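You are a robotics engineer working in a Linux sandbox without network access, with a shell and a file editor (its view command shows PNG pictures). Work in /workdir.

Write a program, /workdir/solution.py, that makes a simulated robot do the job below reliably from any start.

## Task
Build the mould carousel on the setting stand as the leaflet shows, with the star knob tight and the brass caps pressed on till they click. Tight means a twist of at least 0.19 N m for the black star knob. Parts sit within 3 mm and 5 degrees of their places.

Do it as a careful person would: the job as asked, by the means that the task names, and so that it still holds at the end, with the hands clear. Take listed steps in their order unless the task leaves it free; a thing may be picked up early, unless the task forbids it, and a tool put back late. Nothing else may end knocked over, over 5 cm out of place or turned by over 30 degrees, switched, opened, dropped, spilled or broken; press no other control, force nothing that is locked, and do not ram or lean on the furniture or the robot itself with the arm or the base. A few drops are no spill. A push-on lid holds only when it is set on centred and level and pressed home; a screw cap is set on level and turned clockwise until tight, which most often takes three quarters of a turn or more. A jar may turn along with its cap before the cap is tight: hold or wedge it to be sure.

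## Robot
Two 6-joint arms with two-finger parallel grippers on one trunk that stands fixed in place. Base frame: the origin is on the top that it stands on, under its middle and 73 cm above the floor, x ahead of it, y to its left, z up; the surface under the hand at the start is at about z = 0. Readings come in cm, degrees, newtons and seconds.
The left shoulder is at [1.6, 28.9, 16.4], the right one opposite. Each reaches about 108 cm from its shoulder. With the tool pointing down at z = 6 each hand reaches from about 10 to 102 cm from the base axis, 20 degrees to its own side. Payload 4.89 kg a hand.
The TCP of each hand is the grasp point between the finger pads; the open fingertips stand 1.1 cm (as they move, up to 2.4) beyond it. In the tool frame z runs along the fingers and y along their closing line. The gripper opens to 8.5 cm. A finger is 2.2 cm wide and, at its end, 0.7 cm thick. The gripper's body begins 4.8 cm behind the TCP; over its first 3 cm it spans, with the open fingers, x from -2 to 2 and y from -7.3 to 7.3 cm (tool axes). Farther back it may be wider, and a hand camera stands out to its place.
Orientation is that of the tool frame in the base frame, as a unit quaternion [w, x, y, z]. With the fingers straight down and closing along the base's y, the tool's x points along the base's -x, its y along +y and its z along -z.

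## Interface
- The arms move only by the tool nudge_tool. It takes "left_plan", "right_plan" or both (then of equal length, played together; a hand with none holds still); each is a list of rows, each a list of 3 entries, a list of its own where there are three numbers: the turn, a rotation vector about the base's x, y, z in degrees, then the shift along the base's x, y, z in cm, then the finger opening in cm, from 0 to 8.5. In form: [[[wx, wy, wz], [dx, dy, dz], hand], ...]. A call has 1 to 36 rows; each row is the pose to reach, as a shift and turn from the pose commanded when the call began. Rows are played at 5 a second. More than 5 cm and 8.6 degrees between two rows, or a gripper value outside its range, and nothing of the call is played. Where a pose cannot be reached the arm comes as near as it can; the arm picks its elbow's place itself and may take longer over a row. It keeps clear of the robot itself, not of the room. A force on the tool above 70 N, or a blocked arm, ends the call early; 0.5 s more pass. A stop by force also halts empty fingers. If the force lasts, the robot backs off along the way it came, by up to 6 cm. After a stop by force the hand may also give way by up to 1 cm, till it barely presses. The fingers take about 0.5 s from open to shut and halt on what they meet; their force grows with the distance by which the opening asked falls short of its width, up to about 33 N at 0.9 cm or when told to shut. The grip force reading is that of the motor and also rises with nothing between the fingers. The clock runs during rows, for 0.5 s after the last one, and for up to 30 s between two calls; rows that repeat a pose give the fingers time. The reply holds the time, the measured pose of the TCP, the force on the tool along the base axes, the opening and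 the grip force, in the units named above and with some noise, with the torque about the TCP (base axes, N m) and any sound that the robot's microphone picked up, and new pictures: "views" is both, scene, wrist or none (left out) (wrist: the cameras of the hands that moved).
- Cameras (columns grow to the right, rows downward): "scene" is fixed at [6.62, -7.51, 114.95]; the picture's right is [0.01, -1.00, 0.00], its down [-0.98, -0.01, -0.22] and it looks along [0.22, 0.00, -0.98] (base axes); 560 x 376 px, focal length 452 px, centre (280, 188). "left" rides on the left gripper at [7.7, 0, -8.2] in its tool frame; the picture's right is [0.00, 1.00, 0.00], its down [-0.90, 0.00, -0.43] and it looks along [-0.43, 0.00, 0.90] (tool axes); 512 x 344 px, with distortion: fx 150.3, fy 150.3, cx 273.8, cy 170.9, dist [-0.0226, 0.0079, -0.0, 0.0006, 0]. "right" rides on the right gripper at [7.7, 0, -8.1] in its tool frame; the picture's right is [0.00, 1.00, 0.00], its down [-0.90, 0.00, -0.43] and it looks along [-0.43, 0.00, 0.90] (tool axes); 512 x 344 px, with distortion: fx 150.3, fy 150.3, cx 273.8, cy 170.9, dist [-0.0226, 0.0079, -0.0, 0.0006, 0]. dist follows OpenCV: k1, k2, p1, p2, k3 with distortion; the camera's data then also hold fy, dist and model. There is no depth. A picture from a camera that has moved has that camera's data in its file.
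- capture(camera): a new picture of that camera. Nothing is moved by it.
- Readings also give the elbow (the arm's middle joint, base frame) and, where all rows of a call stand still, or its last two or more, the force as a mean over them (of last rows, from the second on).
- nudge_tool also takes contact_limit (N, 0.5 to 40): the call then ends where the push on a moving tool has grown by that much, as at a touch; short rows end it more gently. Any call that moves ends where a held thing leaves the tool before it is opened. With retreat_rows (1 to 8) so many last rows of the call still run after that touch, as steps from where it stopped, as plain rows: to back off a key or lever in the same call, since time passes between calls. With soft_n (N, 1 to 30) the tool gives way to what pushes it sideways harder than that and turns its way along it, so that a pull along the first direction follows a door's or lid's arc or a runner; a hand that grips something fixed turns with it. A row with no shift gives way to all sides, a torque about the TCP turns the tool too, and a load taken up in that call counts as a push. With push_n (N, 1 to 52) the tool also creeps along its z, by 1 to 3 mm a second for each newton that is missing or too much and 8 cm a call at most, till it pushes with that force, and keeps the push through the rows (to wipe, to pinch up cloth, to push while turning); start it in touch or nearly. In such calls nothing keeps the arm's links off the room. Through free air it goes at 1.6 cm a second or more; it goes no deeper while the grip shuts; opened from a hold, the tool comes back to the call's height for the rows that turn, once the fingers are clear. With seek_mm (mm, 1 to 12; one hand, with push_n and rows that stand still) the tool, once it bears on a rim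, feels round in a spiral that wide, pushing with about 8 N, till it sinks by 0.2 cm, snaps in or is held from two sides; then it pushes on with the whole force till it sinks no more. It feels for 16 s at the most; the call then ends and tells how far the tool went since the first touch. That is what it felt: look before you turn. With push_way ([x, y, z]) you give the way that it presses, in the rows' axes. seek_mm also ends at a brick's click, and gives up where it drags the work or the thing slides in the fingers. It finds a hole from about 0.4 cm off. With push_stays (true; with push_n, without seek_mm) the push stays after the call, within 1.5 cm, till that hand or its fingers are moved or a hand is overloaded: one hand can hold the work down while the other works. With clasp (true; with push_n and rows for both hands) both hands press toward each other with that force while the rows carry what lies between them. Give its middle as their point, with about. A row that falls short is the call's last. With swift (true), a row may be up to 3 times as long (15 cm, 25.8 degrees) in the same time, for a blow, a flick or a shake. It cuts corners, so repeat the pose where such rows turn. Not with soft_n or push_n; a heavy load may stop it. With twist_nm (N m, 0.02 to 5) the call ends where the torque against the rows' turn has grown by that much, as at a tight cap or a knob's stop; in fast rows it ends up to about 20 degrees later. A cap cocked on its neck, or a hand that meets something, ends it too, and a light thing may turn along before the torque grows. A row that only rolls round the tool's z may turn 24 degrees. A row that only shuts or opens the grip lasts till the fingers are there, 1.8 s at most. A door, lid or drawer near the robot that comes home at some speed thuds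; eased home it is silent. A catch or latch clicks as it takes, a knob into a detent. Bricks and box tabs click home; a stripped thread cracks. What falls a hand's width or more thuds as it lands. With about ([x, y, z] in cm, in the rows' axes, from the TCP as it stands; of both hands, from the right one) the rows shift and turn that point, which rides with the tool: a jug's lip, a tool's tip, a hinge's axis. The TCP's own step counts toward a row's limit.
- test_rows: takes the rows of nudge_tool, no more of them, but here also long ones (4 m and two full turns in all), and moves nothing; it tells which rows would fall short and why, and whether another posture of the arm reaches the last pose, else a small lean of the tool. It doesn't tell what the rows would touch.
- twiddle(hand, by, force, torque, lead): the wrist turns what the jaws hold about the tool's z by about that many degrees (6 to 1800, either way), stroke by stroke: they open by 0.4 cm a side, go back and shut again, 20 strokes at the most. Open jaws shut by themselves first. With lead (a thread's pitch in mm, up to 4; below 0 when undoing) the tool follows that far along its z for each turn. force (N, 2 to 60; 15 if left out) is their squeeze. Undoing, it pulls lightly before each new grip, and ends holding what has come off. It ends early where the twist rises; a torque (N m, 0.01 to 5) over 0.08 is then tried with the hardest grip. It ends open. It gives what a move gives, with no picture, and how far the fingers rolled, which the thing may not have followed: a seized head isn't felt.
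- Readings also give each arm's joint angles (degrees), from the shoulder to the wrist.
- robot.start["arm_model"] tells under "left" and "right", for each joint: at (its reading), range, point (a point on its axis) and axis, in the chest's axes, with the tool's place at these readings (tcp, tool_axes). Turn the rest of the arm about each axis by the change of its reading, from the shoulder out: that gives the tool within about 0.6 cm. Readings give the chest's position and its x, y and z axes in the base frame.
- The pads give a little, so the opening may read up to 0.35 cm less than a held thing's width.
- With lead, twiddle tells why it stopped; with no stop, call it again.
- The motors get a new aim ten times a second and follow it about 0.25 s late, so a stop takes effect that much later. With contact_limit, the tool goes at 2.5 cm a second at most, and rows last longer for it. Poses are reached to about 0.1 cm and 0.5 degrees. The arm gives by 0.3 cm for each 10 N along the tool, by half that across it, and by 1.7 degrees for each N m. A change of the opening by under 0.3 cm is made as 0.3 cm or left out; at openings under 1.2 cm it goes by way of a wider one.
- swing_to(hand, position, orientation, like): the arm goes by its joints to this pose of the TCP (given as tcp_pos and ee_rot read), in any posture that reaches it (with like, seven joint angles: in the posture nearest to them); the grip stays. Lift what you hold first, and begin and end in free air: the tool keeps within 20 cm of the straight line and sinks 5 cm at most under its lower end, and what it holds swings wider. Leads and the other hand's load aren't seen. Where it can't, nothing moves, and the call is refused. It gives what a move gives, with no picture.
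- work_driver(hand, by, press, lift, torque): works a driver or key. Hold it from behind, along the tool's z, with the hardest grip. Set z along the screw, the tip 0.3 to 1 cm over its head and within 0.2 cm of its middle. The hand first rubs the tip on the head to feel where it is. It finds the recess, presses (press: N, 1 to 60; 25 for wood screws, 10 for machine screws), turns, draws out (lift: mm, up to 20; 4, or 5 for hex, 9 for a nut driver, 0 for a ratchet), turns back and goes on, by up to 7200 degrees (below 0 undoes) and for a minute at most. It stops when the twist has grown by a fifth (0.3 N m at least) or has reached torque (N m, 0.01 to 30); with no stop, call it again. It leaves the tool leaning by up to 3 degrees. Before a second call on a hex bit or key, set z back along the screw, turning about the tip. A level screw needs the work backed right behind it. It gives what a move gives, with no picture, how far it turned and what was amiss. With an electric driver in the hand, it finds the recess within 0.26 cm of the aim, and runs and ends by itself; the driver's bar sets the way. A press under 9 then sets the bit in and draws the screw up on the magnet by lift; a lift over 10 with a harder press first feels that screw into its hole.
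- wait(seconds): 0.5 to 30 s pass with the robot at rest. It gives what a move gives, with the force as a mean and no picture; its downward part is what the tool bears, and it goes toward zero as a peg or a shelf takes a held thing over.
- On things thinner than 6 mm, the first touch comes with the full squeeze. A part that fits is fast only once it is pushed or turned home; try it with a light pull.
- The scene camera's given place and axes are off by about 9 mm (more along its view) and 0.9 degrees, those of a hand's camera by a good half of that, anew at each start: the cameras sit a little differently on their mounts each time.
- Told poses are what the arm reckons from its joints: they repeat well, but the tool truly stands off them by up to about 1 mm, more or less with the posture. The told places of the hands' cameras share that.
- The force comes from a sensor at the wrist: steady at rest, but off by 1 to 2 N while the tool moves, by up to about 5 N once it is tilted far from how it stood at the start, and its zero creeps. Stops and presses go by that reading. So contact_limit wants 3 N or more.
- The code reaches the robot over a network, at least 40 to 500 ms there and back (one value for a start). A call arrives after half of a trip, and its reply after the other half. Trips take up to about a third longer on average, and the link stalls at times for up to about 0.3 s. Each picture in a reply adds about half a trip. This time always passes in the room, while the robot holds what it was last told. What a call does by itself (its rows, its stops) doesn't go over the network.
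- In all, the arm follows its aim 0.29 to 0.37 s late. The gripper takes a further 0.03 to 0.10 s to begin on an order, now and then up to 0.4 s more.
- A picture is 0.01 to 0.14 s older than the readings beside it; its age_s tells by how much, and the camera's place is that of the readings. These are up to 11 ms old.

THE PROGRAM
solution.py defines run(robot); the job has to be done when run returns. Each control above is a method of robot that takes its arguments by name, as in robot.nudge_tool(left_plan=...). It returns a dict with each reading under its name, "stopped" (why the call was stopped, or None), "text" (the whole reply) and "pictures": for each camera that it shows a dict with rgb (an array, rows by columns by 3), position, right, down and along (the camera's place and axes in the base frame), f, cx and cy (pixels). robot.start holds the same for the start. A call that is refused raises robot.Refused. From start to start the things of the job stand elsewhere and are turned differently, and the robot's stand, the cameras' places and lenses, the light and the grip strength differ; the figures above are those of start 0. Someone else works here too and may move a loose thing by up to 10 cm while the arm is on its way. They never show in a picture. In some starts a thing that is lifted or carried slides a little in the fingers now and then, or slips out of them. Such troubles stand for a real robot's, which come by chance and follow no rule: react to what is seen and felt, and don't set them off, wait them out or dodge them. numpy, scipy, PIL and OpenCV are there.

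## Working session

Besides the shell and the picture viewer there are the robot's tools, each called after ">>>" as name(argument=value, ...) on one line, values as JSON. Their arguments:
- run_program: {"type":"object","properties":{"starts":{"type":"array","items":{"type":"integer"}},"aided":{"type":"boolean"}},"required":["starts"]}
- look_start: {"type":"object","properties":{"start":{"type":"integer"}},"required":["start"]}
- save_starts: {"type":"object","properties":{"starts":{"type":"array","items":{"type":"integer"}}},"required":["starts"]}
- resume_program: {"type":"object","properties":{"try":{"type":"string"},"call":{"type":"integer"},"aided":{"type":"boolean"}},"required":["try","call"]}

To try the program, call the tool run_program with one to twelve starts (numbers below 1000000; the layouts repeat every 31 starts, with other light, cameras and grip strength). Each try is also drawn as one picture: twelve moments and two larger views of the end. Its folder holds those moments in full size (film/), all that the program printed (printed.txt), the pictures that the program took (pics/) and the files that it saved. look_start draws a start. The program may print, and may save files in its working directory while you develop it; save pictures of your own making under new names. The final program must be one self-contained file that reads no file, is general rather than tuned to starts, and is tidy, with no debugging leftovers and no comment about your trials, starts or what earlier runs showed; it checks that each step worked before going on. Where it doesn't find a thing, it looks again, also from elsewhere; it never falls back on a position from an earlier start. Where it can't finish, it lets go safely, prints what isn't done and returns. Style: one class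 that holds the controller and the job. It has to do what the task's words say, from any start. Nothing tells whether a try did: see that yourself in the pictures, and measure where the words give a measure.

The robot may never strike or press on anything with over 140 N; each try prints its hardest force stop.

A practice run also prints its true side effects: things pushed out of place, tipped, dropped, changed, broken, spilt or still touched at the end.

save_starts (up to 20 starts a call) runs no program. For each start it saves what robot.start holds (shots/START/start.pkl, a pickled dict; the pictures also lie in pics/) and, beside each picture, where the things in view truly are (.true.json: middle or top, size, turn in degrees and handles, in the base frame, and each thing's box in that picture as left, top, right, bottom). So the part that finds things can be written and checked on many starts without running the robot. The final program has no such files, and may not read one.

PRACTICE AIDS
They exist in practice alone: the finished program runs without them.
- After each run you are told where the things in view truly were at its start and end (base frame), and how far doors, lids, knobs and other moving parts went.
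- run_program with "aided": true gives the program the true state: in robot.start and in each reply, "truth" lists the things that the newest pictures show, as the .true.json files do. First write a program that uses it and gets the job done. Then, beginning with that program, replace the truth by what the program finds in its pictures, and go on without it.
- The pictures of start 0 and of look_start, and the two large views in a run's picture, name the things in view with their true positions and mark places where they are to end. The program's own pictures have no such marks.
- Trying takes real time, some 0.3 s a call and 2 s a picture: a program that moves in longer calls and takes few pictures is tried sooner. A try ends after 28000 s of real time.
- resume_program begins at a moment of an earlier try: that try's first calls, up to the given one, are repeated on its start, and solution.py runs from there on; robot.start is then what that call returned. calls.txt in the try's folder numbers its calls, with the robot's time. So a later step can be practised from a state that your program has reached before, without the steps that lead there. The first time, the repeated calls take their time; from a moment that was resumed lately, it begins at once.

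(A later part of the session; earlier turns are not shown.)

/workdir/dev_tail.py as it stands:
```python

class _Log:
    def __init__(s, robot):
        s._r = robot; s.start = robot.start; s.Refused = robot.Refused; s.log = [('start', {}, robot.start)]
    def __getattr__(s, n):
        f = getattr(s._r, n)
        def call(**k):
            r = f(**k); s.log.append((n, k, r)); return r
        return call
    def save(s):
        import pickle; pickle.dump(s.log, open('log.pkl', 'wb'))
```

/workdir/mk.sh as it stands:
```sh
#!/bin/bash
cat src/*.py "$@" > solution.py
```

```bash
cd /workdir && cat src/i_fit.py
```

```text
    # ------------------------------------------------------------------ fitting

    def seat(self, hand, kind, pin):
        """Where a part's foot belongs, as this arm reckons places."""
        place = self.spindle[hand] + PARTS[kind].seat * UP
        return place if pin is None else place + PIN_CIRCLE * self.heading(self.plate().yaw + FIFTHS[pin])

    def plate(self):
        """The plate once it is fitted, else None."""
        return next((thing for thing in self.fitted if thing.kind == "plate"), None)

    def best_seating(self, hand, kind, pin, offset, own_axes):
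        """Cost, TCP and tool axes of the best way to hold a part as low on its seat as the palm allows."""
        yaws = self.stand.index + 36 + FIFTHS if kind == "plate" else np.arange(0, 360, 7.5)
        axes = self.turn(yaws[:, None] * UP) @ own_axes.T
        tcp = self.seat(hand, kind, pin) - axes @ offset
        if pin is None:
            tcp[:, 2] = np.maximum(tcp[:, 2], STUD_TOP + 0.4 - PALM)
        above = self.entry(kind) + HOVER - PARTS[kind].seat
        under = [thing for thing in self.fitted if kind == "cap" and thing.kind == "cup" and thing.pin == pin]
        cost = self.rate(hand, tcp, axes, PARTS[kind].width + 1.2, np.linspace(0.4 * UP, above * UP, 4), under)
        return cost.min(), tcp[cost.argmin()], axes[cost.argmin()]

    @staticmethod
    def entry(kind):
        """The height of the tip that a part is slid over."""
        return PARTS["plate"].seat + PIN_HEIGHT if COUNTS[kind] > 1 else STUD_TOP

    def fetch(self, kind, pin):
        """Takes a part from straight above, by a hand that can fit it; moves or rights it first if need be."""
        upright = self.tool(0.0)
        fitters = {hand: self.best_seating(hand, kind, pin, self.grip_point(kind, upright), upright.T)[0]
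                   for hand in HANDS}
        if np.isinf(min(fitters.values())):
            raise Setback(f"neither hand has room to fit the {kind}")
        for _ in range(7):
            self.settle_doubts()
            ways = []
            for thing in self.loose:
                for hand in HANDS if thing.kind == kind and thing.votes > 0 and not thing.doubtful else ():
                    extra = 0.5 * self.parked(hand)
                    direct = np.inf if thing.tilt else self.best_grip(hand, thing, False).cost + fitters[hand]
                    ways.append((direct + extra, hand, thing, False))
                    if direct > 7:
                        ways.append((self.best_grip(hand, thing, True).cost + 8 + extra, hand, thing, True))
            if not ways:
                raise Setback(f"no loose {kind} is to be seen")
            cost, hand, thing, leaning = min(ways, key=lambda way: way[0])
            if np.isinf(cost):
                self.make_room(thing)
                continue
            self.take(hand, thing, leaning)
            if not leaning:
                return
            self.set_aside(min(fitters, key=fitters.get))
        raise Setback(f"the {kind} could not be taken from above")

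    def make_room(self, thing):
        """Looks closer at what hems a part in, then plans nearer to the robot's links, at last pushes the part out."""
        for picture in () if self.overhung(thing) else self.circle(self.looker(thing.place), thing.place, STUD_TOP + 6):
            self.carve(picture)
            self.notice(picture, [thing.kind])
        if not any(thing is other for other in self.loose):
            return
        for leeway in np.arange(0, 1.7, 0.15):
            self.leeway = leeway
            if any(np.isfinite(self.best_grip(hand, thing, True).cost) for hand in HANDS):
                return
        self.shove(thing)

    def carry(self, pin):
        """Carries the held part over its seat, with the hand turned as suits the seat."""
        hand, kind = self.held.hand, self.held.thing.kind
        cost, _, axes = self.best_seating(hand, kind, pin, self.held.offset, self.held.axes)
        if np.isinf(cost):
            raise Setback(f"no room to fit the {kind}")
        self.held.seating, self.clicked = axes, False
        self.hover(pin)

    def hover(self, pin):
        hand, kind, axes = self.held.hand, self.held.thing.kind, self.held.seating
        over = self.seat(hand, kind, pin) * [1, 1, 0] + (self.entry(kind) + HOVER) * UP
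        self.travel(hand, over - axes @ self.held.offset, axes)
        self.twist_zero = self.slide(hand, (0, 0, 0), rest=2)[hand + "_torque"][2]

    def fasten(self, pin):
        """Makes the held part fast on its seat, if it is of such a kind, and lets go of it."""
        hand, kind = self.held.hand, self.held.thing.kind
        if kind == "knob":
            self.screw_knob()
        if kind == "cap":
            self.press_cap()
            self.centre_plate(pin)
        thing = self.let_go(self.entry(kind) + HOVER - self.foot()[2])
        if kind == "plate":
            thing.yaw -= (thing.yaw - self.stand.index) % 72 - 36
        thing.place, thing.pin = self.seat(hand, kind, pin), pin
        self.fitted.append(thing)
        self.note("seen", kind, self.take_picture(hand).camera)

    def aim(self, pin):
        """Looks where the held part's seat is, since the plate has play."""
        hand, kind, picture = self.held.hand, self.held.thing.kind, self.check_hold()
        if pin is None:
            return self.seat(hand, kind, pin)
        place, yaw = self.fit_resting(
            [picture], "carousel", self.seat(hand, "plate", None), self.plate().yaw, 0.25, 4.5)
        self.note("aim", place - self.spindle[hand], (yaw - self.plate().yaw + 180) % 360 - 180)
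        place += PIN_CIRCLE * self.heading(yaw + FIFTHS[pin]) - self.held.aside * self.pose(hand)[1][:, 1]
        return np.append(place[:2], PARTS[kind].seat)

    def slide_on(self, pin):
        """Lowers the held part over its pin or the spindle as far as it goes, feeling for the way if need be."""
        hand, kind, axes = self.held.hand, self.held.thing.kind, self.held.seating
        for width in (4, 7):
            seat = self.aim(pin)
            lowest = max(seat[2], self.entry(kind) + 0.4 - PALM - self.held.offset[2])
            home = {"knob": STUD_TOP + 0.15, "cap": seat[2] + 0.4}.get(kind, lowest + 0.2)
            self.go(hand, seat * [1, 1, 0] + (self.entry(kind) + 0.8) * UP - axes @ self.held.offset, axes, 0.04)
            for force in (5, 10):
                if force > 5 and self.foot()[2] > max(home, self.entry(kind) - 0.25):
                    self.push(hand, 4, seek_mm=width + 1)
                    self.note("seek", self.foot() - seat, "gently")
                if self.foot()[2] > home:
                    self.lower(hand, self.foot()[2] - max(lowest - 0.1, home - 0.35), force)
                    self.note("down", self.foot() - seat)
            for attempt in range(6):
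                before = self.foot()[2]
                if before > home or kind == "knob":
                    self.push(hand, 9, seek_mm=width)
                    self.note("seek", self.foot() - seat)
                if kind == "plate" and home < self.foot()[2] < INDEX_TOP + 0.3:
                    self.feel_for_index(home)
                if not self.gripping(hand, kind):
                    raise Setback(f"the {kind} has left the fingers")
                if self.foot()[2] < home:
                    return
                if self.foot()[2] > self.entry(kind) - 0.3 or (attempt and self.foot()[2] > before - 0.25):
                    break
            self.slide(hand, (self.entry(kind) + HOVER - self.foot()[2]) * UP, step=1.0, contact_limit=20)
        raise Setback(f"the {kind} does not slide on")

    def feel_for_index(self, home):
        """Turns the plate to and fro on the red pin till one of its holes drops over it."""
        for turn in (4, -8, 13, -18):
            rows = [(share * turn * UP, (0, 0, 0)) for share in np.linspace(0, 1, 2 * abs(turn) + 1)[1:]]
            self.play(self.held.hand, rows, push_n=5, twist_nm=0.15)
            self.note("index", self.foot())
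            if self.foot()[2] < INDEX_TOP - 0.7:
                self.push(self.held.hand, 7)
            if self.foot()[2] < home:
                return

    def free_roll(self, hand, way):
        """How far the wrist can roll this way (1 is anticlockwise), in whole sixths of a turn."""
        tcp, axes = self.pose(hand)
        rolled = self.turn(way * np.arange(15, 241, 15.0)[:, None] * UP) @ axes
        joints = self.joints_for(hand, np.tile(tcp, (len(rolled), 1)), rolled)
        free = (self.clearance(hand, joints, PARTS["knob"].width + 1.4) > 0) & (np.abs(joints[:, 5]) < 2.6)
        return 60 * (np.logical_and.accumulate(free).sum() // 4)

    def screw_knob(self):
        """Runs the knob down its thread stroke by stroke, then tightens it in small steps."""
        hand, width = self.held.hand, PARTS["knob"].width
        start, turned = self.foot()[2], 0
        while True:
            if turned > 360 * 12:
                raise Setback("the knob does not come tight")
            stroke = self.free_roll(hand, -1)
            if stroke:
                rows = [(-angle * UP, (0, 0, 0)) for angle in np.arange(7.5, stroke + 1, 7.5)]
                before = self.pose(hand)[1]
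                if self.play(hand, rows, push_n=5, twist_nm=0.11)["stopped"]:
                    if self.tighten_knob():
                        self.note("tight", turned, start, self.foot())
                        return
                    stroke = -self.turn_between(before, self.pose(hand)[1])[2] % 360
                turned += stroke
                self.note("stroke", turned, self.foot(), self.readings[hand + "_torque"][2])
            if not self.gripping(hand, "knob"):
                raise Setback("the knob has left the fingers")
            foot = max(min(start, STUD_TOP) - THREAD_PITCH * turned / 360, PARTS["knob"].seat)
            self.set_fingers(hand, width + 1.4)
            back = self.free_roll(hand, 1)
            axes = self.tool(self.yaw_of(self.pose(hand)[1]) + back)
            if back:
                self.play(hand, [(angle * UP, (0, 0, 0)) for angle in np.arange(20, back + 1, 20.0)])
            self.held.offset = self.grip_point("knob", axes)
            self.go(hand, self.spindle[hand] + foot * UP - axes @ self.held.offset, axes, 0.05)
            self.set_fingers(hand, width - 1.3)

    def tighten_knob(self):
        """Turns on in small steps while the knob resists; tells whether the twist was reached."""
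        hand = self.held.hand
        for _ in range(10):
            twist = self.slide(hand, (0, 0, 0), rest=3)[hand + "_torque"][2] - self.twist_zero
            self.note("twist", twist)
            if twist > KNOB_TWIST:
                return True
            self.slide(hand, (0, 0, 0), -3 * UP)
        return False

    def press_cap(self):
        """Presses the held cap till it clicks, or till it withstands a light pull."""
        for force in (24, 34):
            self.push(self.held.hand, force)
            self.note("press", self.foot(), self.clicked)
            if self.clicked:
                return
        if not self.holds_fast():
            raise Setback("the cap does not click")

    def centre_plate(self, pin):
        """Turns the plate, by the cap in the fingers, to the middle of its play on the red pin."""
        hand, along = self.held.hand, self.heading(self.plate().yaw + FIFTHS[pin] + 90)
        self.push(hand, 3)
        for _ in range(3):
            off = (self.seat(hand, "cap", pin) - self.foot()) @ along
            self.note("centre", off)
            if abs(off) < 0.06 or self.slide(hand, off * along, contact_limit=8)["stopped"]:
                return

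    def holds_fast(self):
        """Tries the held part with a light pull, which takes it off its seat if it is loose."""
        hand, rise = self.held.hand, self.entry(self.held.thing.kind) + HOVER - self.foot()[2]
        self.slide(hand, 0.1 * UP, rest=2)
        return rise > 1 and bool(self.slide(hand, rise * UP, step=0.2, contact_limit=6)["stopped"])

    def clear_stand(self):
        """Moves away the parts that the plate would overhang."""
        for _ in range(12):
            self.settle_doubts()
            near = [thing for thing in self.loose if thing.kind != "plate" and thing.votes > 0 and not thing.doubtful
                    and np.linalg.norm(thing.place - self.stand.place) < CLEAR_RADIUS]
            ways = [(self.best_grip(hand, thing, True).cost + 1.5 * self.parked(hand), hand, thing)
                    for thing in near for hand in HANDS]
            if not ways:
                return
            cost, hand, thing = min(ways, key=lambda way: way[0])
            if np.isinf(cost):
                self.make_room(thing)
                continue
            self.take(hand, thing, True)
            self.set_aside(min(HANDS, key=lambda one: np.linalg.norm(self.stand.place - SHOULDER * MIRROR[one])
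                               - 10 * (one == hand)))

    # ------------------------------------------------------------------ the job

    def find_on_seat(self, pin):
        """Tells whether the part that left the fingers has slid onto its seat, and if so takes hold of it again."""
        hand, kind, axes = self.held.hand, self.held.thing.kind, self.held.seating
        part, seat = PARTS[kind], self.seat(hand, kind, pin)
        self.held.offset = self.grip_point(kind, axes)
        self.hover(pin)
        if kind == "collar":
            picture = self.take_picture(hand)
            face = self.project(picture, self.face(SimpleNamespace(kind=kind, place=seat, yaw=0.0, tilt=0)))
            return self.sample(self.coloured(picture, kind), face).mean() > 0.7
        if not self.lower(hand, self.foot()[2] - seat[2] - {"knob": 0.6}.get(kind, 0.1)):
            self.set_fingers(hand, part.width - 1.3)
            if self.gripping(hand, kind):
                return True
            self.set_fingers(hand, part.width + 1.2)
        self.slide(hand, (self.entry(kind) + HOVER - self.foot()[2]) * UP, step=2.0)
        return False

    def recover(self, kind, pin):
        """After a setback: puts down what is held or looks for what is lost; tells whether it is on its seat."""
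        if self.trying is not None:
            self.failed_poses.append(self.trying)
            self.trying = None
        had_hold = self.held is not None
        if had_hold:
            hand, kind, self.last_seen = self.held.hand, self.held.thing.kind, self.foot()
            near_seat = self.held.seating is not None and np.linalg.norm(
                (self.foot() - self.seat(hand, kind, pin))[:2]) < 6
            if self.gripping(hand, kind):
                if near_seat and self.holds_fast():
                    return True
                self.set_aside(hand)
                return False
            self.set_fingers(hand, PARTS[kind].width + 1.2)
            if near_seat and self.find_on_seat(pin):
                return True
            self.held = None
        if had_hold or self.missing(kind) > 0:
            self.search(kind, self.stand.place if self.last_seen is None else self.last_seen)
        return False

    def step(self, kind, pin):
        """Fits one part, trying anew after each setback."""
        setback, self.leeway = None, 0.0
        for _ in range(10):
            try:
                if not (setback and self.recover(kind, pin)):
                    if kind == "plate":
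                        self.clear_stand()
                    self.fetch(kind, pin)
                    self.carry(pin)
                    self.slide_on(pin)
                self.fasten(pin)
                return
            except Setback as error:
                self.note("SETBACK", str(error))
                setback = error
        raise setback

    def put_down(self):
        """Lets go safely of what is still held: on its pin, on a free spot, or on what is right under it."""
        hand, kind = self.held.hand, self.held.thing.kind
        threaded = self.held.seating is not None and self.foot()[2] < self.entry(kind) + 0.2
        if self.gripping(hand, kind) and not threaded:
            with suppress(Setback):
                return self.set_aside(hand)
            self.lower(hand, self.foot()[2])
        self.let_go(self.rise(kind) + 4)

    def build(self):
        """Does the job, leaves the hands clear and tells how far it got."""
        try:
            self.survey()
            for kind, pin in STEPS:
                self.step(kind, pin)
            print("The carousel is built: the knob is tight and all five caps are pressed on.")
        except Setback as error:
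            undone = Counter(kind for kind, _ in STEPS[len(self.fitted):])
            print(f"Stopped: {error}. Not fitted:", ", ".join(f"{count} x {kind}" for kind, count in undone.items()))
        finally:
            if self.held is not None:
                with suppress(Setback):
                    self.put_down()
            for hand in HANDS:
                with suppress(Setback):
                    self.park(hand)
```

```bash
cd /workdir && cp -r src src_v4 && ./mk.sh dev1.py dev_tail.py && grep -n '^RESUME\|^LAST\|^RATE' solution.py && python3 -m py_compile solution.py
```

```text
1890:RESUME = None
1891:LAST = 20
1892:RATE, LO, HI = 0.0, 0.15, 0.95
```

>>> run_program(starts=[122,123,124,125,126,127,128,129,130,131,132,152])

```text
start 122: the program ran to its end; ended at 1202 s after 547 calls; force stops 0; side effects: none; picture: runs/038_start122/film.png
truly, at the start (base frame, cm): bronze thrust collar middle [41.3, 17.9, 0.5], turned -71.0 degrees; carousel plate middle [24.1, 13.9, 3.5], turned -87.0 degrees; red spacer sleeve middle [44.5, 31.9, 1.5], turned 83.0 degrees; clamp washer middle [59.3, 31.6, 0.4], turned 82.0 degrees; blue seat ring middle [43.9, 7.7, 0.5], turned -155.0 degrees; nylon cup mould middle [37.1, -17.1, 2.3], turned -92.0 degrees; blue seat ring middle [28.3, -24.5, 0.5], turned 102.0 degrees; nylon cup mould middle [21.3, -14.0, 2.3], turned -88.0 degrees; blue seat ring middle [17.0, -26.7, 0.5], turned -88.0 degrees; nylon cup mould middle [38.0, -33.1, 2.3], turned -80.0 degrees; blue seat ring middle [20.3, -46.6, 0.5], turned 50.0 degrees; nylon cup mould middle [60.3, -32.0, 2.3], turned 26.0 degrees; blue seat ring middle [23.5, -37.3, 0.5], turned 176.0 degrees; nylon cup mould middle [50.1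, -44.6, 2.3], turned -96.0 degrees; brass mould cap middle [35.3, -10.2, 0.7], turned -71.0 degrees; brass mould cap middle [21.7, -0.8, 0.7], turned -142.0 degrees
truly, at the end (base frame, cm): carousel plate middle [35.7, -1.0, 8.5], turned -91.0 degrees; red spacer sleeve middle [35.7, -0.9, 10.1], turned 59.0 degrees; clamp washer middle [35.7, -0.9, 12.0], turned 89.0 degrees; blue seat ring middle [37.8, 5.3, 6.1], turned 133.0 degrees; nylon cup mould middle [30.4, 3.0, 8.8], turned -91.0 degrees; blue seat ring middle [42.3, -1.0, 6.1], turned 131.0 degrees; nylon cup mould middle [42.3, -1.0, 8.8], turned -58.0 degrees; blue seat ring middle [30.3, -4.8, 6.1], turned -59.0 degrees; nylon cup mould middle [37.8, 5.3, 8.8], turned -94.0 degrees; blue seat ring middle [37.7, -7.3, 6.1], turned 143.0 degrees; nylon cup mould middle [30.3, -4.8, 8.8], turned 63.0 degrees; blue seat ring middle [30.4, 2.9, 6.1], turned -116.0 degrees; nylon cup mould middle [37.7, -7.3, 8.8], turned 37.0 degrees; brass mould cap middle [30.4, 3.0, 11.8], turned -164.0 degrees; brass mould cap middle [30.3, -4.8, 11.8], turned -131.0 degrees; brass mould cap middle [42.3, -1.0, 11.8], turned -147.0 degrees
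The carousel is built: the knob is tight and all five caps are pressed on.

start 123: the program ran to its end; ended at 1305 s after 583 calls; force stops 0; side effects: none; picture: runs/038_start123/film.png
truly, at the start (base frame, cm): bronze thrust collar middle [49.4, 7.6, 0.5], turned -110.0 degrees; carousel plate middle [37.9, 24.1, 3.5], turned -90.0 degrees; red spacer sleeve middle [62.5, 30.2, 1.5], turned -49.0 degrees; clamp washer middle [55.9, 22.7, 0.4], turned -94.0 degrees; blue seat ring middle [22.8, 1.3, 0.5], turned 127.0 degrees; nylon cup mould middle [18.9, 11.9, 2.3], turned -87.0 degrees; blue seat ring middle [22.7, -8.5, 0.5], turned -7.0 degrees; nylon cup mould middle [32.2, -18.0, 2.3], turned -171.0 degrees; blue seat ring middle [12.7, -6.4, 0.5], turned 60.0 degrees; nylon cup mould middle [31.1, -28.5, 2.3], turned -113.0 degrees; blue seat ring middle [21.4, -31.9, 0.5], turned 87.0 degrees; nylon cup mould middle [36.5, -37.5, 2.3], turned -87.0 degrees; blue seat ring middle [58.4, -38.9, 0.5], turned 126.0 degrees; nylon cup mould middle [42.5, -46.5, 2.3], turned 26.0 degrees; brass mould cap middle [43.6, -19.6, 0.7], turned 78.0 degrees; brass mould cap middle [48.5, -24.3, 0.7], turned 14.0 degrees
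truly, at the end (base frame, cm): carousel plate middle [35.7, -1.0, 8.5], turned -163.0 degrees; red spacer sleeve middle [35.8, -1.0, 10.1], turned -118.0 degrees; clamp washer middle [35.8, -1.0, 12.0], turned -88.0 degrees; blue seat ring middle [37.9, 5.2, 6.1], turned -11.0 degrees; nylon cup mould middle [30.4, 3.0, 8.8], turned -164.0 degrees; blue seat ring middle [37.6, -7.3, 6.1], turned 43.0 degrees; nylon cup mould middle [37.9, 5.3, 8.8], turned -142.0 degrees; blue seat ring middle [30.3, -4.7, 6.1], turned -138.0 degrees; nylon cup mould middle [37.6, -7.3, 8.8], turned -39.0 degrees; blue seat ring middle [42.3, -1.1, 6.1], turned -169.0 degrees; nylon cup mould middle [42.3, -1.1, 8.8], turned -41.0 degrees; blue seat ring middle [30.5, 3.0, 6.1], turned 125.0 degrees; nylon cup mould middle [30.3, -4.8, 8.8], turned 84.0 degrees; brass mould cap middle [42.3, -1.1, 11.8], turned 84.0 degrees; brass mould cap middle [37.6, -7.3, 11.8], turned 13.0 degrees; brass mould cap middle [30.3, -4.7, 11.8], turned 152.0 degrees
The carousel is built: the knob is tight and all five caps are pressed on.

start 124: the program ran to its end; ended at 1508 s after 580 calls; force stops 0; side effects: none; picture: runs/038_start124/film.png
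truly, at the start (base frame, cm): bronze thrust collar middle [49.4, 27.7, 0.5], turned 98.0 degrees; carousel plate middle [32.2, 20.5, 3.5], turned 180.0 degrees; red spacer sleeve middle [29.0, 7.4, 1.5], turned -177.0 degrees; clamp washer middle [50.1, 34.3, 0.4], turned -83.0 degrees; blue seat ring middle [22.1, 5.1, 0.5], turned 139.0 degrees; nylon cup mould middle [37.0, -10.2, 2.3], turned 57.0 degrees; blue seat ring middle [32.0, -25.7, 0.5], turned 166.0 degrees; nylon cup mould middle [48.5, -32.9, 2.3], turned 108.0 degrees; blue seat ring middle [22.0, -34.2, 0.5], turned -157.0 degrees; nylon cup mould middle [24.7, -3.3, 2.3], turned 98.0 degrees; blue seat ring middle [20.5, -44.1, 0.5], turned 29.0 degrees; nylon cup mould middle [8.0, -23.2, 2.3], turned -51.0 degrees; blue seat ring middle [22.3, -13.3, 0.5], turned -69.0 degrees; nylon cup mould middle [42.0, -46.8, 2.3], turned -167.0 degrees; brass mould cap middle [38.7, -18.8, 0.7], turned 174.0 degrees; brass mould cap middle [57.1, -36.5, 0.7], turned -55.0 degrees
truly, at the end (base frame, cm): carousel plate middle [35.7, -1.0, 8.5], turned -161.0 degrees; red spacer sleeve middle [35.7, -1.0, 10.1], turned 141.0 degrees; clamp washer middle [35.7, -1.0, 12.0], turned -89.0 degrees; blue seat ring middle [30.3, 2.8, 6.1], turned 152.0 degrees; nylon cup mould middle [42.3, -0.9, 8.8], turned 62.0 degrees; blue seat ring middle [37.7, 5.3, 6.1], turned 151.0 degrees; nylon cup mould middle [37.7, 5.3, 8.8], turned 85.0 degrees; blue seat ring middle [30.4, -4.9, 6.1], turned 6.0 degrees; nylon cup mould middle [30.4, 2.8, 8.8], turned -40.0 degrees; blue seat ring middle [37.8, -7.3, 6.1], turned 163.0 degrees; nylon cup mould middle [37.9, -7.3, 8.8], turned -12.0 degrees; blue seat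 ring middle [42.3, -0.9, 6.1], turned -54.0 degrees; nylon cup mould middle [30.5, -4.9, 8.8], turned -94.0 degrees; brass mould cap middle [37.7, 5.3, 11.8], turned 156.0 degrees; brass mould cap middle [37.8, -7.2, 11.8], turned -59.0 degrees; brass mould cap middle [42.3, -0.9, 11.8], turned -113.0 degrees
The carousel is built: the knob is tight and all five caps are pressed on.

start 125: the program ran to its end; ended at 1591 s after 704 calls; force stops 0; side effects: none; picture: runs/038_start125/film.png
truly, at the start (base frame, cm): bronze thrust collar middle [55.9, 34.8, 0.5], turned -41.0 degrees; carousel plate middle [20.3, 19.4, 3.5], turned 45.0 degrees; red spacer sleeve middle [45.3, 6.0, 1.5], turned 112.0 degrees; clamp washer middle [44.7, 30.7, 0.4], turned -179.0 degrees; blue seat ring middle [11.2, -16.7, 0.5], turned 61.0 degrees; nylon cup mould middle [30.7, -13.0, 2.3], turned -117.0 degrees; blue seat ring middle [22.8, 0.1, 0.5], turned -74.0 degrees; nylon cup mould middle [36.1, -28.5, 2.3], turned -53.0 degrees; blue seat ring middle [25.5, -34.8, 0.5], turned -87.0 degrees; nylon cup mould middle [21.5, -11.6, 2.3], turned 16.0 degrees; blue seat ring middle [49.9, -39.3, 0.5], turned -177.0 degrees; nylon cup mould middle [43.6, -27.4, 2.3], turned 10.0 degrees; blue seat ring middle [18.3, -32.5, 0.5], turned 88.0 degrees; nylon cup mould middle [38.3, -45.3, 2.3], turned 179.0 degrees; brass mould cap middle [55.4, -43.3, 0.7], turned 90.0 degrees; brass mould cap middle [59.8, -22.4, 0.7], turned -176.0 degrees
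truly, at the end (base frame, cm): carousel plate middle [35.7, -1.0, 8.5], turned -19.0 degrees; red spacer sleeve middle [35.7, -1.0, 10.1], turned 59.0 degrees; clamp washer middle [35.7, -1.0, 12.0], turned 156.0 degrees; blue seat ring middle [30.4, 2.9, 6.1], turned 96.0 degrees; nylon cup mould middle [37.8, 5.2, 8.8], turned -97.0 degrees; blue seat ring middle [42.3, -1.1, 6.1], turned -69.0 degrees; nylon cup mould middle [37.7, -7.3, 8.8], turned 21.0 degrees; blue seat ring middle [37.7, -7.3, 6.1], turned -53.0 degrees; nylon cup mould middle [30.4, 2.9, 8.8], turned 27.0 degrees; blue seat ring middle [37.8, 5.3, 6.1], turned 176.0 degrees; nylon cup mould middle [42.3, -1.1, 8.8], turned 48.0 degrees; blue seat ring middle [30.3, -4.8, 6.1], turned -159.0 degrees; nylon cup mould middle [30.3, -4.8, 8.8], turned -124.0 degrees; brass mould cap middle [30.4, 2.9, 11.8], turned 82.0 degrees; brass mould cap middle [37.8, 5.3, 11.8], turned 170.0 degrees; brass mould cap middle [37.7, -7.3, 11.8], turned -11.0 degrees
The carousel is built: the knob is tight and all five caps are pressed on.

start 126: the program ran to its end; ended at 1300 s after 550 calls; force stops 0; side effects: none; picture: runs/038_start126/film.png
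truly, at the start (base frame, cm): bronze thrust collar middle [43.6, -10.8, 0.5], turned 162.0 degrees; carousel plate middle [31.9, 25.3, 3.5], turned -101.0 degrees; red spacer sleeve middle [46.4, 31.4, 1.5], turned 105.0 degrees; clamp washer middle [46.5, 6.2, 0.4], turned -175.0 degrees; blue seat ring middle [44.1, -41.4, 0.5], turned -154.0 degrees; nylon cup mould middle [24.4, 7.9, 2.3], turned 116.0 degrees; blue seat ring middle [32.9, -17.2, 0.5], turned -21.0 degrees; nylon cup mould middle [29.2, -40.9, 2.3], turned -136.0 degrees; blue seat ring middle [15.2, -27.7, 0.5], turned -17.0 degrees; nylon cup mould middle [48.4, -30.9, 2.3], turned 114.0 degrees; blue seat ring middle [23.4, -9.4, 0.5], turned 159.0 degrees; nylon cup mould middle [40.9, -29.0, 2.3], turned -89.0 degrees; blue seat ring middle [31.0, -25.6, 0.5], turned -179.0 degrees; nylon cup mould middle [29.7, -32.7, 2.3], turned -178.0 degrees; brass mould cap middle [25.9, 0.7, 0.7], turned -74.0 degrees; brass mould cap middle [53.6, -39.6, 0.7], turned 127.0 degrees
truly, at the end (base frame, cm): carousel plate middle [35.7, -1.0, 8.5], turned -90.0 degrees; red spacer sleeve middle [35.7, -0.9, 10.1], turned 95.0 degrees; clamp washer middle [35.7, -1.0, 12.0], turned 171.0 degrees; blue seat ring middle [30.4, -4.9, 6.1], turned -76.0 degrees; nylon cup mould middle [37.7, 5.4, 8.8], turned 87.0 degrees; blue seat ring middle [37.7, 5.4, 6.1], turned -19.0 degrees; nylon cup mould middle [30.3, 2.9, 8.8], turned -114.0 degrees; blue seat ring middle [37.8, -7.2, 6.1], turned 45.0 degrees; nylon cup mould middle [30.4, -4.9, 8.8], turned 167.0 degrees; blue seat ring middle [42.3, -0.9, 6.1], turned 159.0 degrees; nylon cup mould middle [37.8, -7.2, 8.8], turned -75.0 degrees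; blue seat ring middle [30.3, 2.9, 6.1], turned 128.0 degrees; nylon cup mould middle [42.3, -0.9, 8.8], turned -155.0 degrees; brass mould cap middle [30.3, 2.9, 11.8], turned -141.0 degrees; brass mould cap middle [30.4, -4.9, 11.8], turned -165.0 degrees; brass mould cap middle [42.3, -0.9, 11.8], turned 55.0 degrees
The carousel is built: the knob is tight and all five caps are pressed on.

start 127: the program ran to its end; ended at 1326 s after 544 calls; force stops 0; side effects: none; picture: runs/038_start127/film.png
truly, at the start (base frame, cm): bronze thrust collar middle [48.9, 29.1, 0.5], turned -73.0 degrees; carousel plate middle [23.1, 18.4, 3.5], turned -81.0 degrees; red spacer sleeve middle [57.7, 27.5, 1.5], turned 53.0 degrees; clamp washer middle [41.2, 21.6, 0.4], turned 40.0 degrees; blue seat ring middle [6.4, -10.1, 0.5], turned -93.0 degrees; nylon cup mould middle [46.9, 3.9, 2.3], turned -79.0 degrees; blue seat ring middle [25.5, -36.5, 0.5], turned -154.0 degrees; nylon cup mould middle [30.5, -45.7, 2.3], turned 149.0 degrees; blue seat ring middle [18.1, 2.6, 0.5], turned 19.0 degrees; nylon cup mould middle [21.1, -44.7, 2.3], turned -80.0 degrees; blue seat ring middle [42.6, -15.1, 0.5], turned 102.0 degrees; nylon cup mould middle [45.3, -27.3, 2.3], turned -30.0 degrees; blue seat ring middle [53.9, -42.0, 0.5], turned 69.0 degrees; nylon cup mould middle [36.8, -35.7, 2.3], turned 165.0 degrees; brass mould cap middle [45.5, -5.9, 0.7], turned 113.0 degrees; brass mould cap middle [50.7, -34.0, 0.7], turned 55.0 degrees
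truly, at the end (base frame, cm): carousel plate middle [35.6, -1.0, 8.5], turned -91.0 degrees; red spacer sleeve middle [35.7, -1.0, 10.1], turned 45.0 degrees; clamp washer middle [35.7, -1.0, 12.0], turned 31.0 degrees; blue seat ring middle [37.6, -7.3, 6.1], turned -102.0 degrees; nylon cup mould middle [37.8, 5.3, 8.8], turned -66.0 degrees; blue seat ring middle [37.8, 5.2, 6.1], turned -170.0 degrees; nylon cup mould middle [30.2, -4.8, 8.8], turned -153.0 degrees; blue seat ring middle [30.4, 3.0, 6.1], turned 108.0 degrees; nylon cup mould middle [37.6, -7.3, 8.8], turned 54.0 degrees; blue seat ring middle [42.2, -1.1, 6.1], turned 72.0 degrees; nylon cup mould middle [42.3, -1.1, 8.8], turned 5.0 degrees; blue seat ring middle [30.3, -4.8, 6.1], turned 140.0 degrees; nylon cup mould middle [30.4, 3.0, 8.8], turned -174.0 degrees; brass mould cap middle [37.6, -7.3, 11.8], turned 119.0 degrees; brass mould cap middle [30.2, -4.8, 11.8], turned 95.0 degrees; brass mould cap middle [37.8, 5.3, 11.8], turned -16.0 degrees
The carousel is built: the knob is tight and all five caps are pressed on.

start 128: the program ran to its end; ended at 1237 s after 548 calls; force stops 0; side effects: none; picture: runs/038_start128/film.png
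truly, at the start (base frame, cm): bronze thrust collar middle [49.2, 24.6, 0.5], turned -58.0 degrees; carousel plate middle [30.5, 17.0, 3.5], turned 169.0 degrees; red spacer sleeve middle [25.1, 32.1, 1.5], turned -103.0 degrees; clamp washer middle [46.1, 15.2, 0.4], turned 173.0 degrees; blue seat ring middle [20.4, -37.8, 0.5], turned 93.0 degrees; nylon cup mould middle [36.7, -11.8, 2.3], turned 127.0 degrees; blue seat ring middle [59.1, -39.1, 0.5], turned -79.0 degrees; nylon cup mould middle [54.0, -28.8, 2.3], turned 176.0 degrees; blue seat ring middle [11.7, -11.6, 0.5], turned 71.0 degrees; nylon cup mould middle [45.8, -9.2, 2.3], turned 91.0 degrees; blue seat ring middle [28.4, -20.9, 0.5], turned -163.0 degrees; nylon cup mould middle [31.5, -46.4, 2.3], turned -36.0 degrees; blue seat ring middle [38.1, -33.4, 0.5], turned 5.0 degrees; nylon cup mould middle [39.1, -48.2, 2.3], turned 93.0 degrees; brass mould cap middle [30.6, -10.0, 0.7], turned -91.0 degrees; brass mould cap middle [29.2, -29.7, 0.7], turned 121.0 degrees
truly, at the end (base frame, cm): carousel plate middle [35.7, -1.0, 8.5], turned -162.0 degrees; blue seat ring middle [30.4, 2.9, 6.1], turned -162.0 degrees; nylon cup mould middle [30.4, 2.9, 8.8], turned 119.0 degrees; blue seat ring middle [37.7, -7.3, 6.1], turned -27.0 degrees; nylon cup mould middle [37.8, 5.3, 8.8], turned 147.0 degrees; blue seat ring middle [30.4, -4.8, 6.1], turned 5.0 degrees; nylon cup mould middle [42.3, -1.1, 8.8], turned 125.0 degrees; blue seat ring middle [42.3, -1.0, 6.1], turned -133.0 degrees; nylon cup mould middle [30.3, -4.8, 8.8], turned 23.0 degrees; blue seat ring middle [37.8, 5.3, 6.1], turned 50.0 degrees; nylon cup mould middle [37.7, -7.3, 8.8], turned 109.0 degrees; brass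 mould cap middle [30.3, -4.8, 11.8], turned 127.0 degrees; brass mould cap middle [42.3, -1.0, 11.8], turned 143.0 degrees; brass mould cap middle [30.4, 3.0, 11.8], turned -175.0 degrees; brass mould cap middle [37.7, -7.3, 11.8], turned 69.0 degrees; brass mould cap middle [37.8, 5.3, 11.8], turned -62.0 degrees
The carousel is built: the knob is tight and all five caps are pressed on.

start 129: the program ran to its end; ended at 1213 s after 563 calls; force stops 0; side effects: none; picture: runs/038_start129/film.png
truly, at the start (base frame, cm): bronze thrust collar middle [48.6, 29.7, 0.5], turned -69.0 degrees; carousel plate middle [33.8, 19.0, 3.5], turned -180.0 degrees; red spacer sleeve middle [49.3, -6.9, 1.5], turned -85.0 degrees; clamp washer middle [59.6, 21.6, 0.4], turned 2.0 degrees; blue seat ring middle [27.2, 4.3, 0.5], turned 2.0 degrees; nylon cup mould middle [27.9, -24.0, 2.3], turned -20.0 degrees; blue seat ring middle [26.5, -6.7, 0.5], turned -123.0 degrees; nylon cup mould middle [16.6, -50.2, 2.3], turned -25.0 degrees; blue seat ring middle [26.9, -43.5, 0.5], turned 31.0 degrees; nylon cup mould middle [42.1, -24.2, 2.3], turned -82.0 degrees; blue seat ring middle [29.8, -54.1, 0.5], turned -62.0 degrees; nylon cup mould middle [20.0, -31.2, 2.3], turned -35.0 degrees; blue seat ring middle [30.4, -16.1, 0.5], turned -175.0 degrees; nylon cup mould middle [49.9, -36.9, 2.3], turned -116.0 degrees; brass mould cap middle [20.9, -14.5, 0.7], turned -172.0 degrees; brass mould cap middle [46.3, -16.0, 0.7], turned 78.0 degrees
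truly, at the end (base frame, cm): carousel plate middle [35.7, -6.0, 8.5], turned 127.0 degrees; blue seat ring middle [37.9, -12.2, 6.1], turned -2.0 degrees; nylon cup mould middle [37.8, -12.2, 8.8], turned -4.0 degrees; blue seat ring middle [42.4, -5.9, 6.1], turned -58.0 degrees; nylon cup mould middle [30.4, -9.9, 8.8], turned 83.0 degrees; blue seat ring middle [30.3, -2.2, 6.1], turned 61.0 degrees; nylon cup mould middle [42.3, -5.9, 8.8], turned -66.0 degrees; blue seat ring middle [30.5, -9.9, 6.1], turned -78.0 degrees; nylon cup mould middle [30.3, -2.2, 8.8], turned 70.0 degrees; blue seat ring middle [37.7, 0.3, 6.1], turned 98.0 degrees; nylon cup mould middle [37.7, 0.3, 8.8], turned -63.0 degrees; brass mould cap middle [37.7, 0.3, 11.8], turned -161.0 degrees; brass mould cap middle [30.3, -2.2, 11.8], turned -27.0 degrees; brass mould cap middle [42.3, -5.9, 11.8], turned 165.0 degrees; brass mould cap middle [30.4, -9.9, 11.8], turned 178.0 degrees; brass mould cap middle [37.9, -12.2, 11.8], turned -162.0 degrees
The carousel is built: the knob is tight and all five caps are pressed on.

start 130: the program ran to its end; ended at 2205 s after 820 calls; force stops 0; side effects: none; picture: runs/038_start130/film.png
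truly, at the start (base frame, cm): bronze thrust collar middle [35.4, -15.1, 0.5], turned -80.0 degrees; carousel plate middle [17.6, -17.8, 3.5], turned 119.0 degrees; red spacer sleeve middle [46.9, -0.8, 1.5], turned 169.0 degrees; clamp washer middle [37.4, 3.6, 0.4], turned 126.0 degrees; blue seat ring middle [23.1, -37.3, 0.5], turned -114.0 degrees; nylon cup mould middle [14.8, -58.9, 2.3], turned -68.0 degrees; blue seat ring middle [17.4, -47.9, 0.5], turned -64.0 degrees; nylon cup mould middle [55.3, -61.6, 2.3], turned 106.0 degrees; blue seat ring middle [31.6, -65.4, 0.5], turned -151.0 degrees; nylon cup mould middle [45.8, -65.0, 2.3], turned 68.0 degrees; blue seat ring middle [34.7, -56.2, 0.5], turned -24.0 degrees; nylon cup mould middle [15.6, -75.2, 2.3], turned -50.0 degrees; blue seat ring middle [26.7, -75.2, 0.5], turned -21.0 degrees; nylon cup mould middle [47.9, -74.0, 2.3], turned 180.0 degrees; brass mould cap middle [45.1, -53.2, 0.7], turned 176.0 degrees; brass mould cap middle [39.9, -21.1, 0.7], turned 49.0 degrees
truly, at the end (base frame, cm): carousel plate middle [35.7, -31.0, 8.5], turned 125.0 degrees; red spacer sleeve middle [35.7, -31.0, 10.1], turned 123.0 degrees; clamp washer middle [35.7, -31.0, 12.0], turned 33.0 degrees; blue seat ring middle [30.3, -34.8, 6.1], turned 12.0 degrees; nylon cup mould middle [37.7, -37.3, 8.8], turned -30.0 degrees; blue seat ring middle [37.7, -37.3, 6.1], turned 31.0 degrees; nylon cup mould middle [37.9, -24.8, 8.8], turned 173.0 degrees; blue seat ring middle [37.9, -24.8, 6.1], turned -161.0 degrees; nylon cup mould middle [42.3, -31.1, 8.8], turned 104.0 degrees; blue seat ring middle [30.4, -27.1, 6.1], turned 3.0 degrees; nylon cup mould middle [30.5, -27.0, 8.8], turned 40.0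 degrees; blue seat ring middle [42.4, -31.1, 6.1], turned 6.0 degrees; nylon cup mould middle [30.3, -34.8, 8.8], turned -138.0 degrees; brass mould cap middle [30.3, -34.8, 11.8], turned -166.0 degrees; brass mould cap middle [30.5, -27.0, 11.8], turned -64.0 degrees; brass mould cap middle [37.7, -37.3, 11.8], turned -47.0 degrees
The carousel is built: the knob is tight and all five caps are pressed on.

start 131: the program ran to its end; ended at 1238 s after 556 calls; force stops 0; side effects: none; picture: runs/038_start131/film.png
truly, at the start (base frame, cm): bronze thrust collar middle [45.0, -6.0, 0.5], turned 88.0 degrees; carousel plate middle [21.1, 23.9, 3.5], turned -101.0 degrees; red spacer sleeve middle [43.0, 9.8, 1.5], turned 107.0 degrees; clamp washer middle [54.4, 23.7, 0.4], turned -84.0 degrees; blue seat ring middle [28.4, -13.2, 0.5], turned -170.0 degrees; nylon cup mould middle [39.6, -18.1, 2.3], turned -76.0 degrees; blue seat ring middle [33.3, -28.1, 0.5], turned 23.0 degrees; nylon cup mould middle [65.0, -41.8, 2.3], turned 75.0 degrees; blue seat ring middle [36.9, -48.0, 0.5], turned -6.0 degrees; nylon cup mould middle [42.3, -32.0, 2.3], turned 106.0 degrees; blue seat ring middle [20.0, -39.8, 0.5], turned -106.0 degrees; nylon cup mould middle [16.5, -13.7, 2.3], turned -4.0 degrees; blue seat ring middle [23.1, -28.2, 0.5], turned -77.0 degrees; nylon cup mould middle [63.3, -29.1, 2.3], turned 166.0 degrees; brass mould cap middle [49.0, -32.4, 0.7], turned 133.0 degrees; brass mould cap middle [53.6, -44.4, 0.7], turned -38.0 degrees
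truly, at the end (base frame, cm): carousel plate middle [35.7, -1.0, 8.5], turned -162.0 degrees; red spacer sleeve middle [35.7, -1.0, 10.1], turned 115.0 degrees; clamp washer middle [35.7, -1.0, 12.0], turned -136.0 degrees; blue seat ring middle [37.8, -7.2, 6.1], turned -132.0 degrees; nylon cup mould middle [37.8, -7.2, 8.8], turned -77.0 degrees; blue seat ring middle [42.4, -0.9, 6.1], turned 68.0 degrees; nylon cup mould middle [30.4, -4.9, 8.8], turned 158.0 degrees; blue seat ring middle [30.4, 2.8, 6.1], turned 8.0 degrees; nylon cup mould middle [42.4, -0.9, 8.8], turned 128.0 degrees; blue seat ring middle [30.4, -4.9, 6.1], turned 59.0 degrees; nylon cup mould middle [37.7, 5.3, 8.8], turned 10.0 degrees; blue seat ring middle [37.7, 5.3, 6.1], turned -83.0 degrees; nylon cup mould middle [30.4, 2.9, 8.8], turned 105.0 degrees; brass mould cap middle [42.3, -0.9, 11.8], turned 172.0 degrees; brass mould cap middle [30.4, 2.9, 11.8], turned -36.0 degrees; brass mould cap middle [37.8, -7.2, 11.8], turned -15.0 degrees
The carousel is built: the knob is tight and all five caps are pressed on.

start 132: the program ran to its end; ended at 1284 s after 600 calls; force stops 0; side effects: none; picture: runs/038_start132/film.png
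truly, at the start (base frame, cm): bronze thrust collar middle [50.0, 10.8, 0.5], turned -63.0 degrees; carousel plate middle [21.6, 16.7, 3.5], turned -156.0 degrees; red spacer sleeve middle [44.4, -4.8, 1.5], turned -126.0 degrees; clamp washer middle [48.9, 28.1, 0.4], turned -87.0 degrees; blue seat ring middle [26.6, -3.3, 0.5], turned -59.0 degrees; nylon cup mould middle [12.7, -25.6, 2.3], turned 78.0 degrees; blue seat ring middle [13.0, -1.9, 0.5], turned -113.0 degrees; nylon cup mould middle [19.1, -38.3, 2.3], turned 138.0 degrees; blue seat ring middle [35.2, -45.2, 0.5], turned -95.0 degrees; nylon cup mould middle [41.2, -31.5, 2.3], turned 72.0 degrees; blue seat ring middle [31.3, -30.0, 0.5], turned -63.0 degrees; nylon cup mould middle [61.2, -29.1, 2.3], turned 94.0 degrees; blue seat ring middle [26.7, -11.8, 0.5], turned 110.0 degrees; nylon cup mould middle [53.6, -38.4, 2.3], turned -124.0 degrees; brass mould cap middle [26.2, -40.1, 0.7], turned 120.0 degrees; brass mould cap middle [43.5, -42.0, 0.7], turned 71.0 degrees
truly, at the end (base frame, cm): carousel plate middle [35.7, -1.0, 8.5], turned -162.0 degrees; red spacer sleeve middle [35.7, -1.0, 10.1], turned 108.0 degrees; clamp washer middle [35.7, -1.0, 12.0], turned -94.0 degrees; blue seat ring middle [30.4, 2.9, 6.1], turned 36.0 degrees; nylon cup mould middle [37.8, -7.2, 8.8], turned 162.0 degrees; blue seat ring middle [30.4, -4.8, 6.1], turned 119.0 degrees; nylon cup mould middle [30.4, -4.9, 8.8], turned -58.0 degrees; blue seat ring middle [37.8, -7.2, 6.1], turned -16.0 degrees; nylon cup mould middle [42.3, -0.9, 8.8], turned 103.0 degrees; blue seat ring middle [42.3, -0.9, 6.1], turned -19.0 degrees; nylon cup mould middle [37.7, 5.3, 8.8], turned 77.0 degrees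; blue seat ring middle [37.7, 5.3, 6.1], turned 104.0 degrees; nylon cup mould middle [30.3, 2.9, 8.8], turned -84.0 degrees; brass mould cap middle [37.7, 5.3, 11.8], turned 112.0 degrees; brass mould cap middle [37.7, -7.2, 11.8], turned 90.0 degrees; brass mould cap middle [30.4, -4.9, 11.8], turned -90.0 degrees
The carousel is built: the knob is tight and all five caps are pressed on.

start 152: the program ran to its end; ended at 1287 s after 576 calls; force stops 0; side effects: none; picture: runs/038_start152/film.png
truly, at the start (base frame, cm): bronze thrust collar middle [48.9, -13.8, 0.5], turned 158.0 degrees; carousel plate middle [35.5, 25.4, 3.5], turned 9.0 degrees; red spacer sleeve middle [49.9, 18.6, 1.5], turned -175.0 degrees; clamp washer middle [59.0, 29.0, 0.4], turned 54.0 degrees; blue seat ring middle [10.8, -10.3, 0.5], turned -163.0 degrees; nylon cup mould middle [34.0, 8.6, 2.3], turned -38.0 degrees; blue seat ring middle [22.3, -20.2, 0.5], turned 92.0 degrees; nylon cup mould middle [43.0, -44.9, 2.3], turned -114.0 degrees; blue seat ring middle [53.0, -47.2, 0.5], turned 38.0 degrees; nylon cup mould middle [26.5, -29.5, 2.3], turned 69.0 degrees; blue seat ring middle [44.7, -21.9, 0.5], turned -83.0 degrees; nylon cup mould middle [18.6, -47.0, 2.3], turned -16.0 degrees; blue seat ring middle [27.2, -44.3, 0.5], turned -126.0 degrees; nylon cup mould middle [50.8, -35.2, 2.3], turned -40.0 degrees; brass mould cap middle [25.3, -3.8, 0.7], turned -54.0 degrees; brass mould cap middle [36.3, -19.9, 0.7], turned -86.0 degrees
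truly, at the end (base frame, cm): carousel plate middle [35.7, -1.0, 8.5], turned -18.0 degrees; red spacer sleeve middle [35.7, -1.0, 10.1], turned -158.0 degrees; clamp washer middle [35.7, -0.9, 12.0], turned 92.0 degrees; blue seat ring middle [37.7, -7.3, 6.1], turned -75.0 degrees; nylon cup mould middle [37.7, 5.3, 8.8], turned -38.0 degrees; blue seat ring middle [37.7, 5.3, 6.1], turned 62.0 degrees; nylon cup mould middle [30.3, -4.9, 8.8], turned -54.0 degrees; blue seat ring middle [30.4, -4.9, 6.1], turned -56.0 degrees; nylon cup mould middle [42.3, -1.0, 8.8], turned 91.0 degrees; blue seat ring middle [42.3, -0.9, 6.1], turned -111.0 degrees; nylon cup mould middle [37.7, -7.3, 8.8], turned 16.0 degrees; blue seat ring middle [30.4, 2.9, 6.1], turned -125.0 degrees; nylon cup mould middle [30.4, 2.9, 8.8], turned -33.0 degrees; brass mould cap middle [37.7, -7.3, 11.8], turned -8.0 degrees; brass mould cap middle [37.7, 5.3, 11.8], turned -100.0 degrees; brass mould cap middle [42.3, -1.0, 11.8], turned 99.0 degrees
The carousel is built: the knob is tight and all five caps are pressed on.
```

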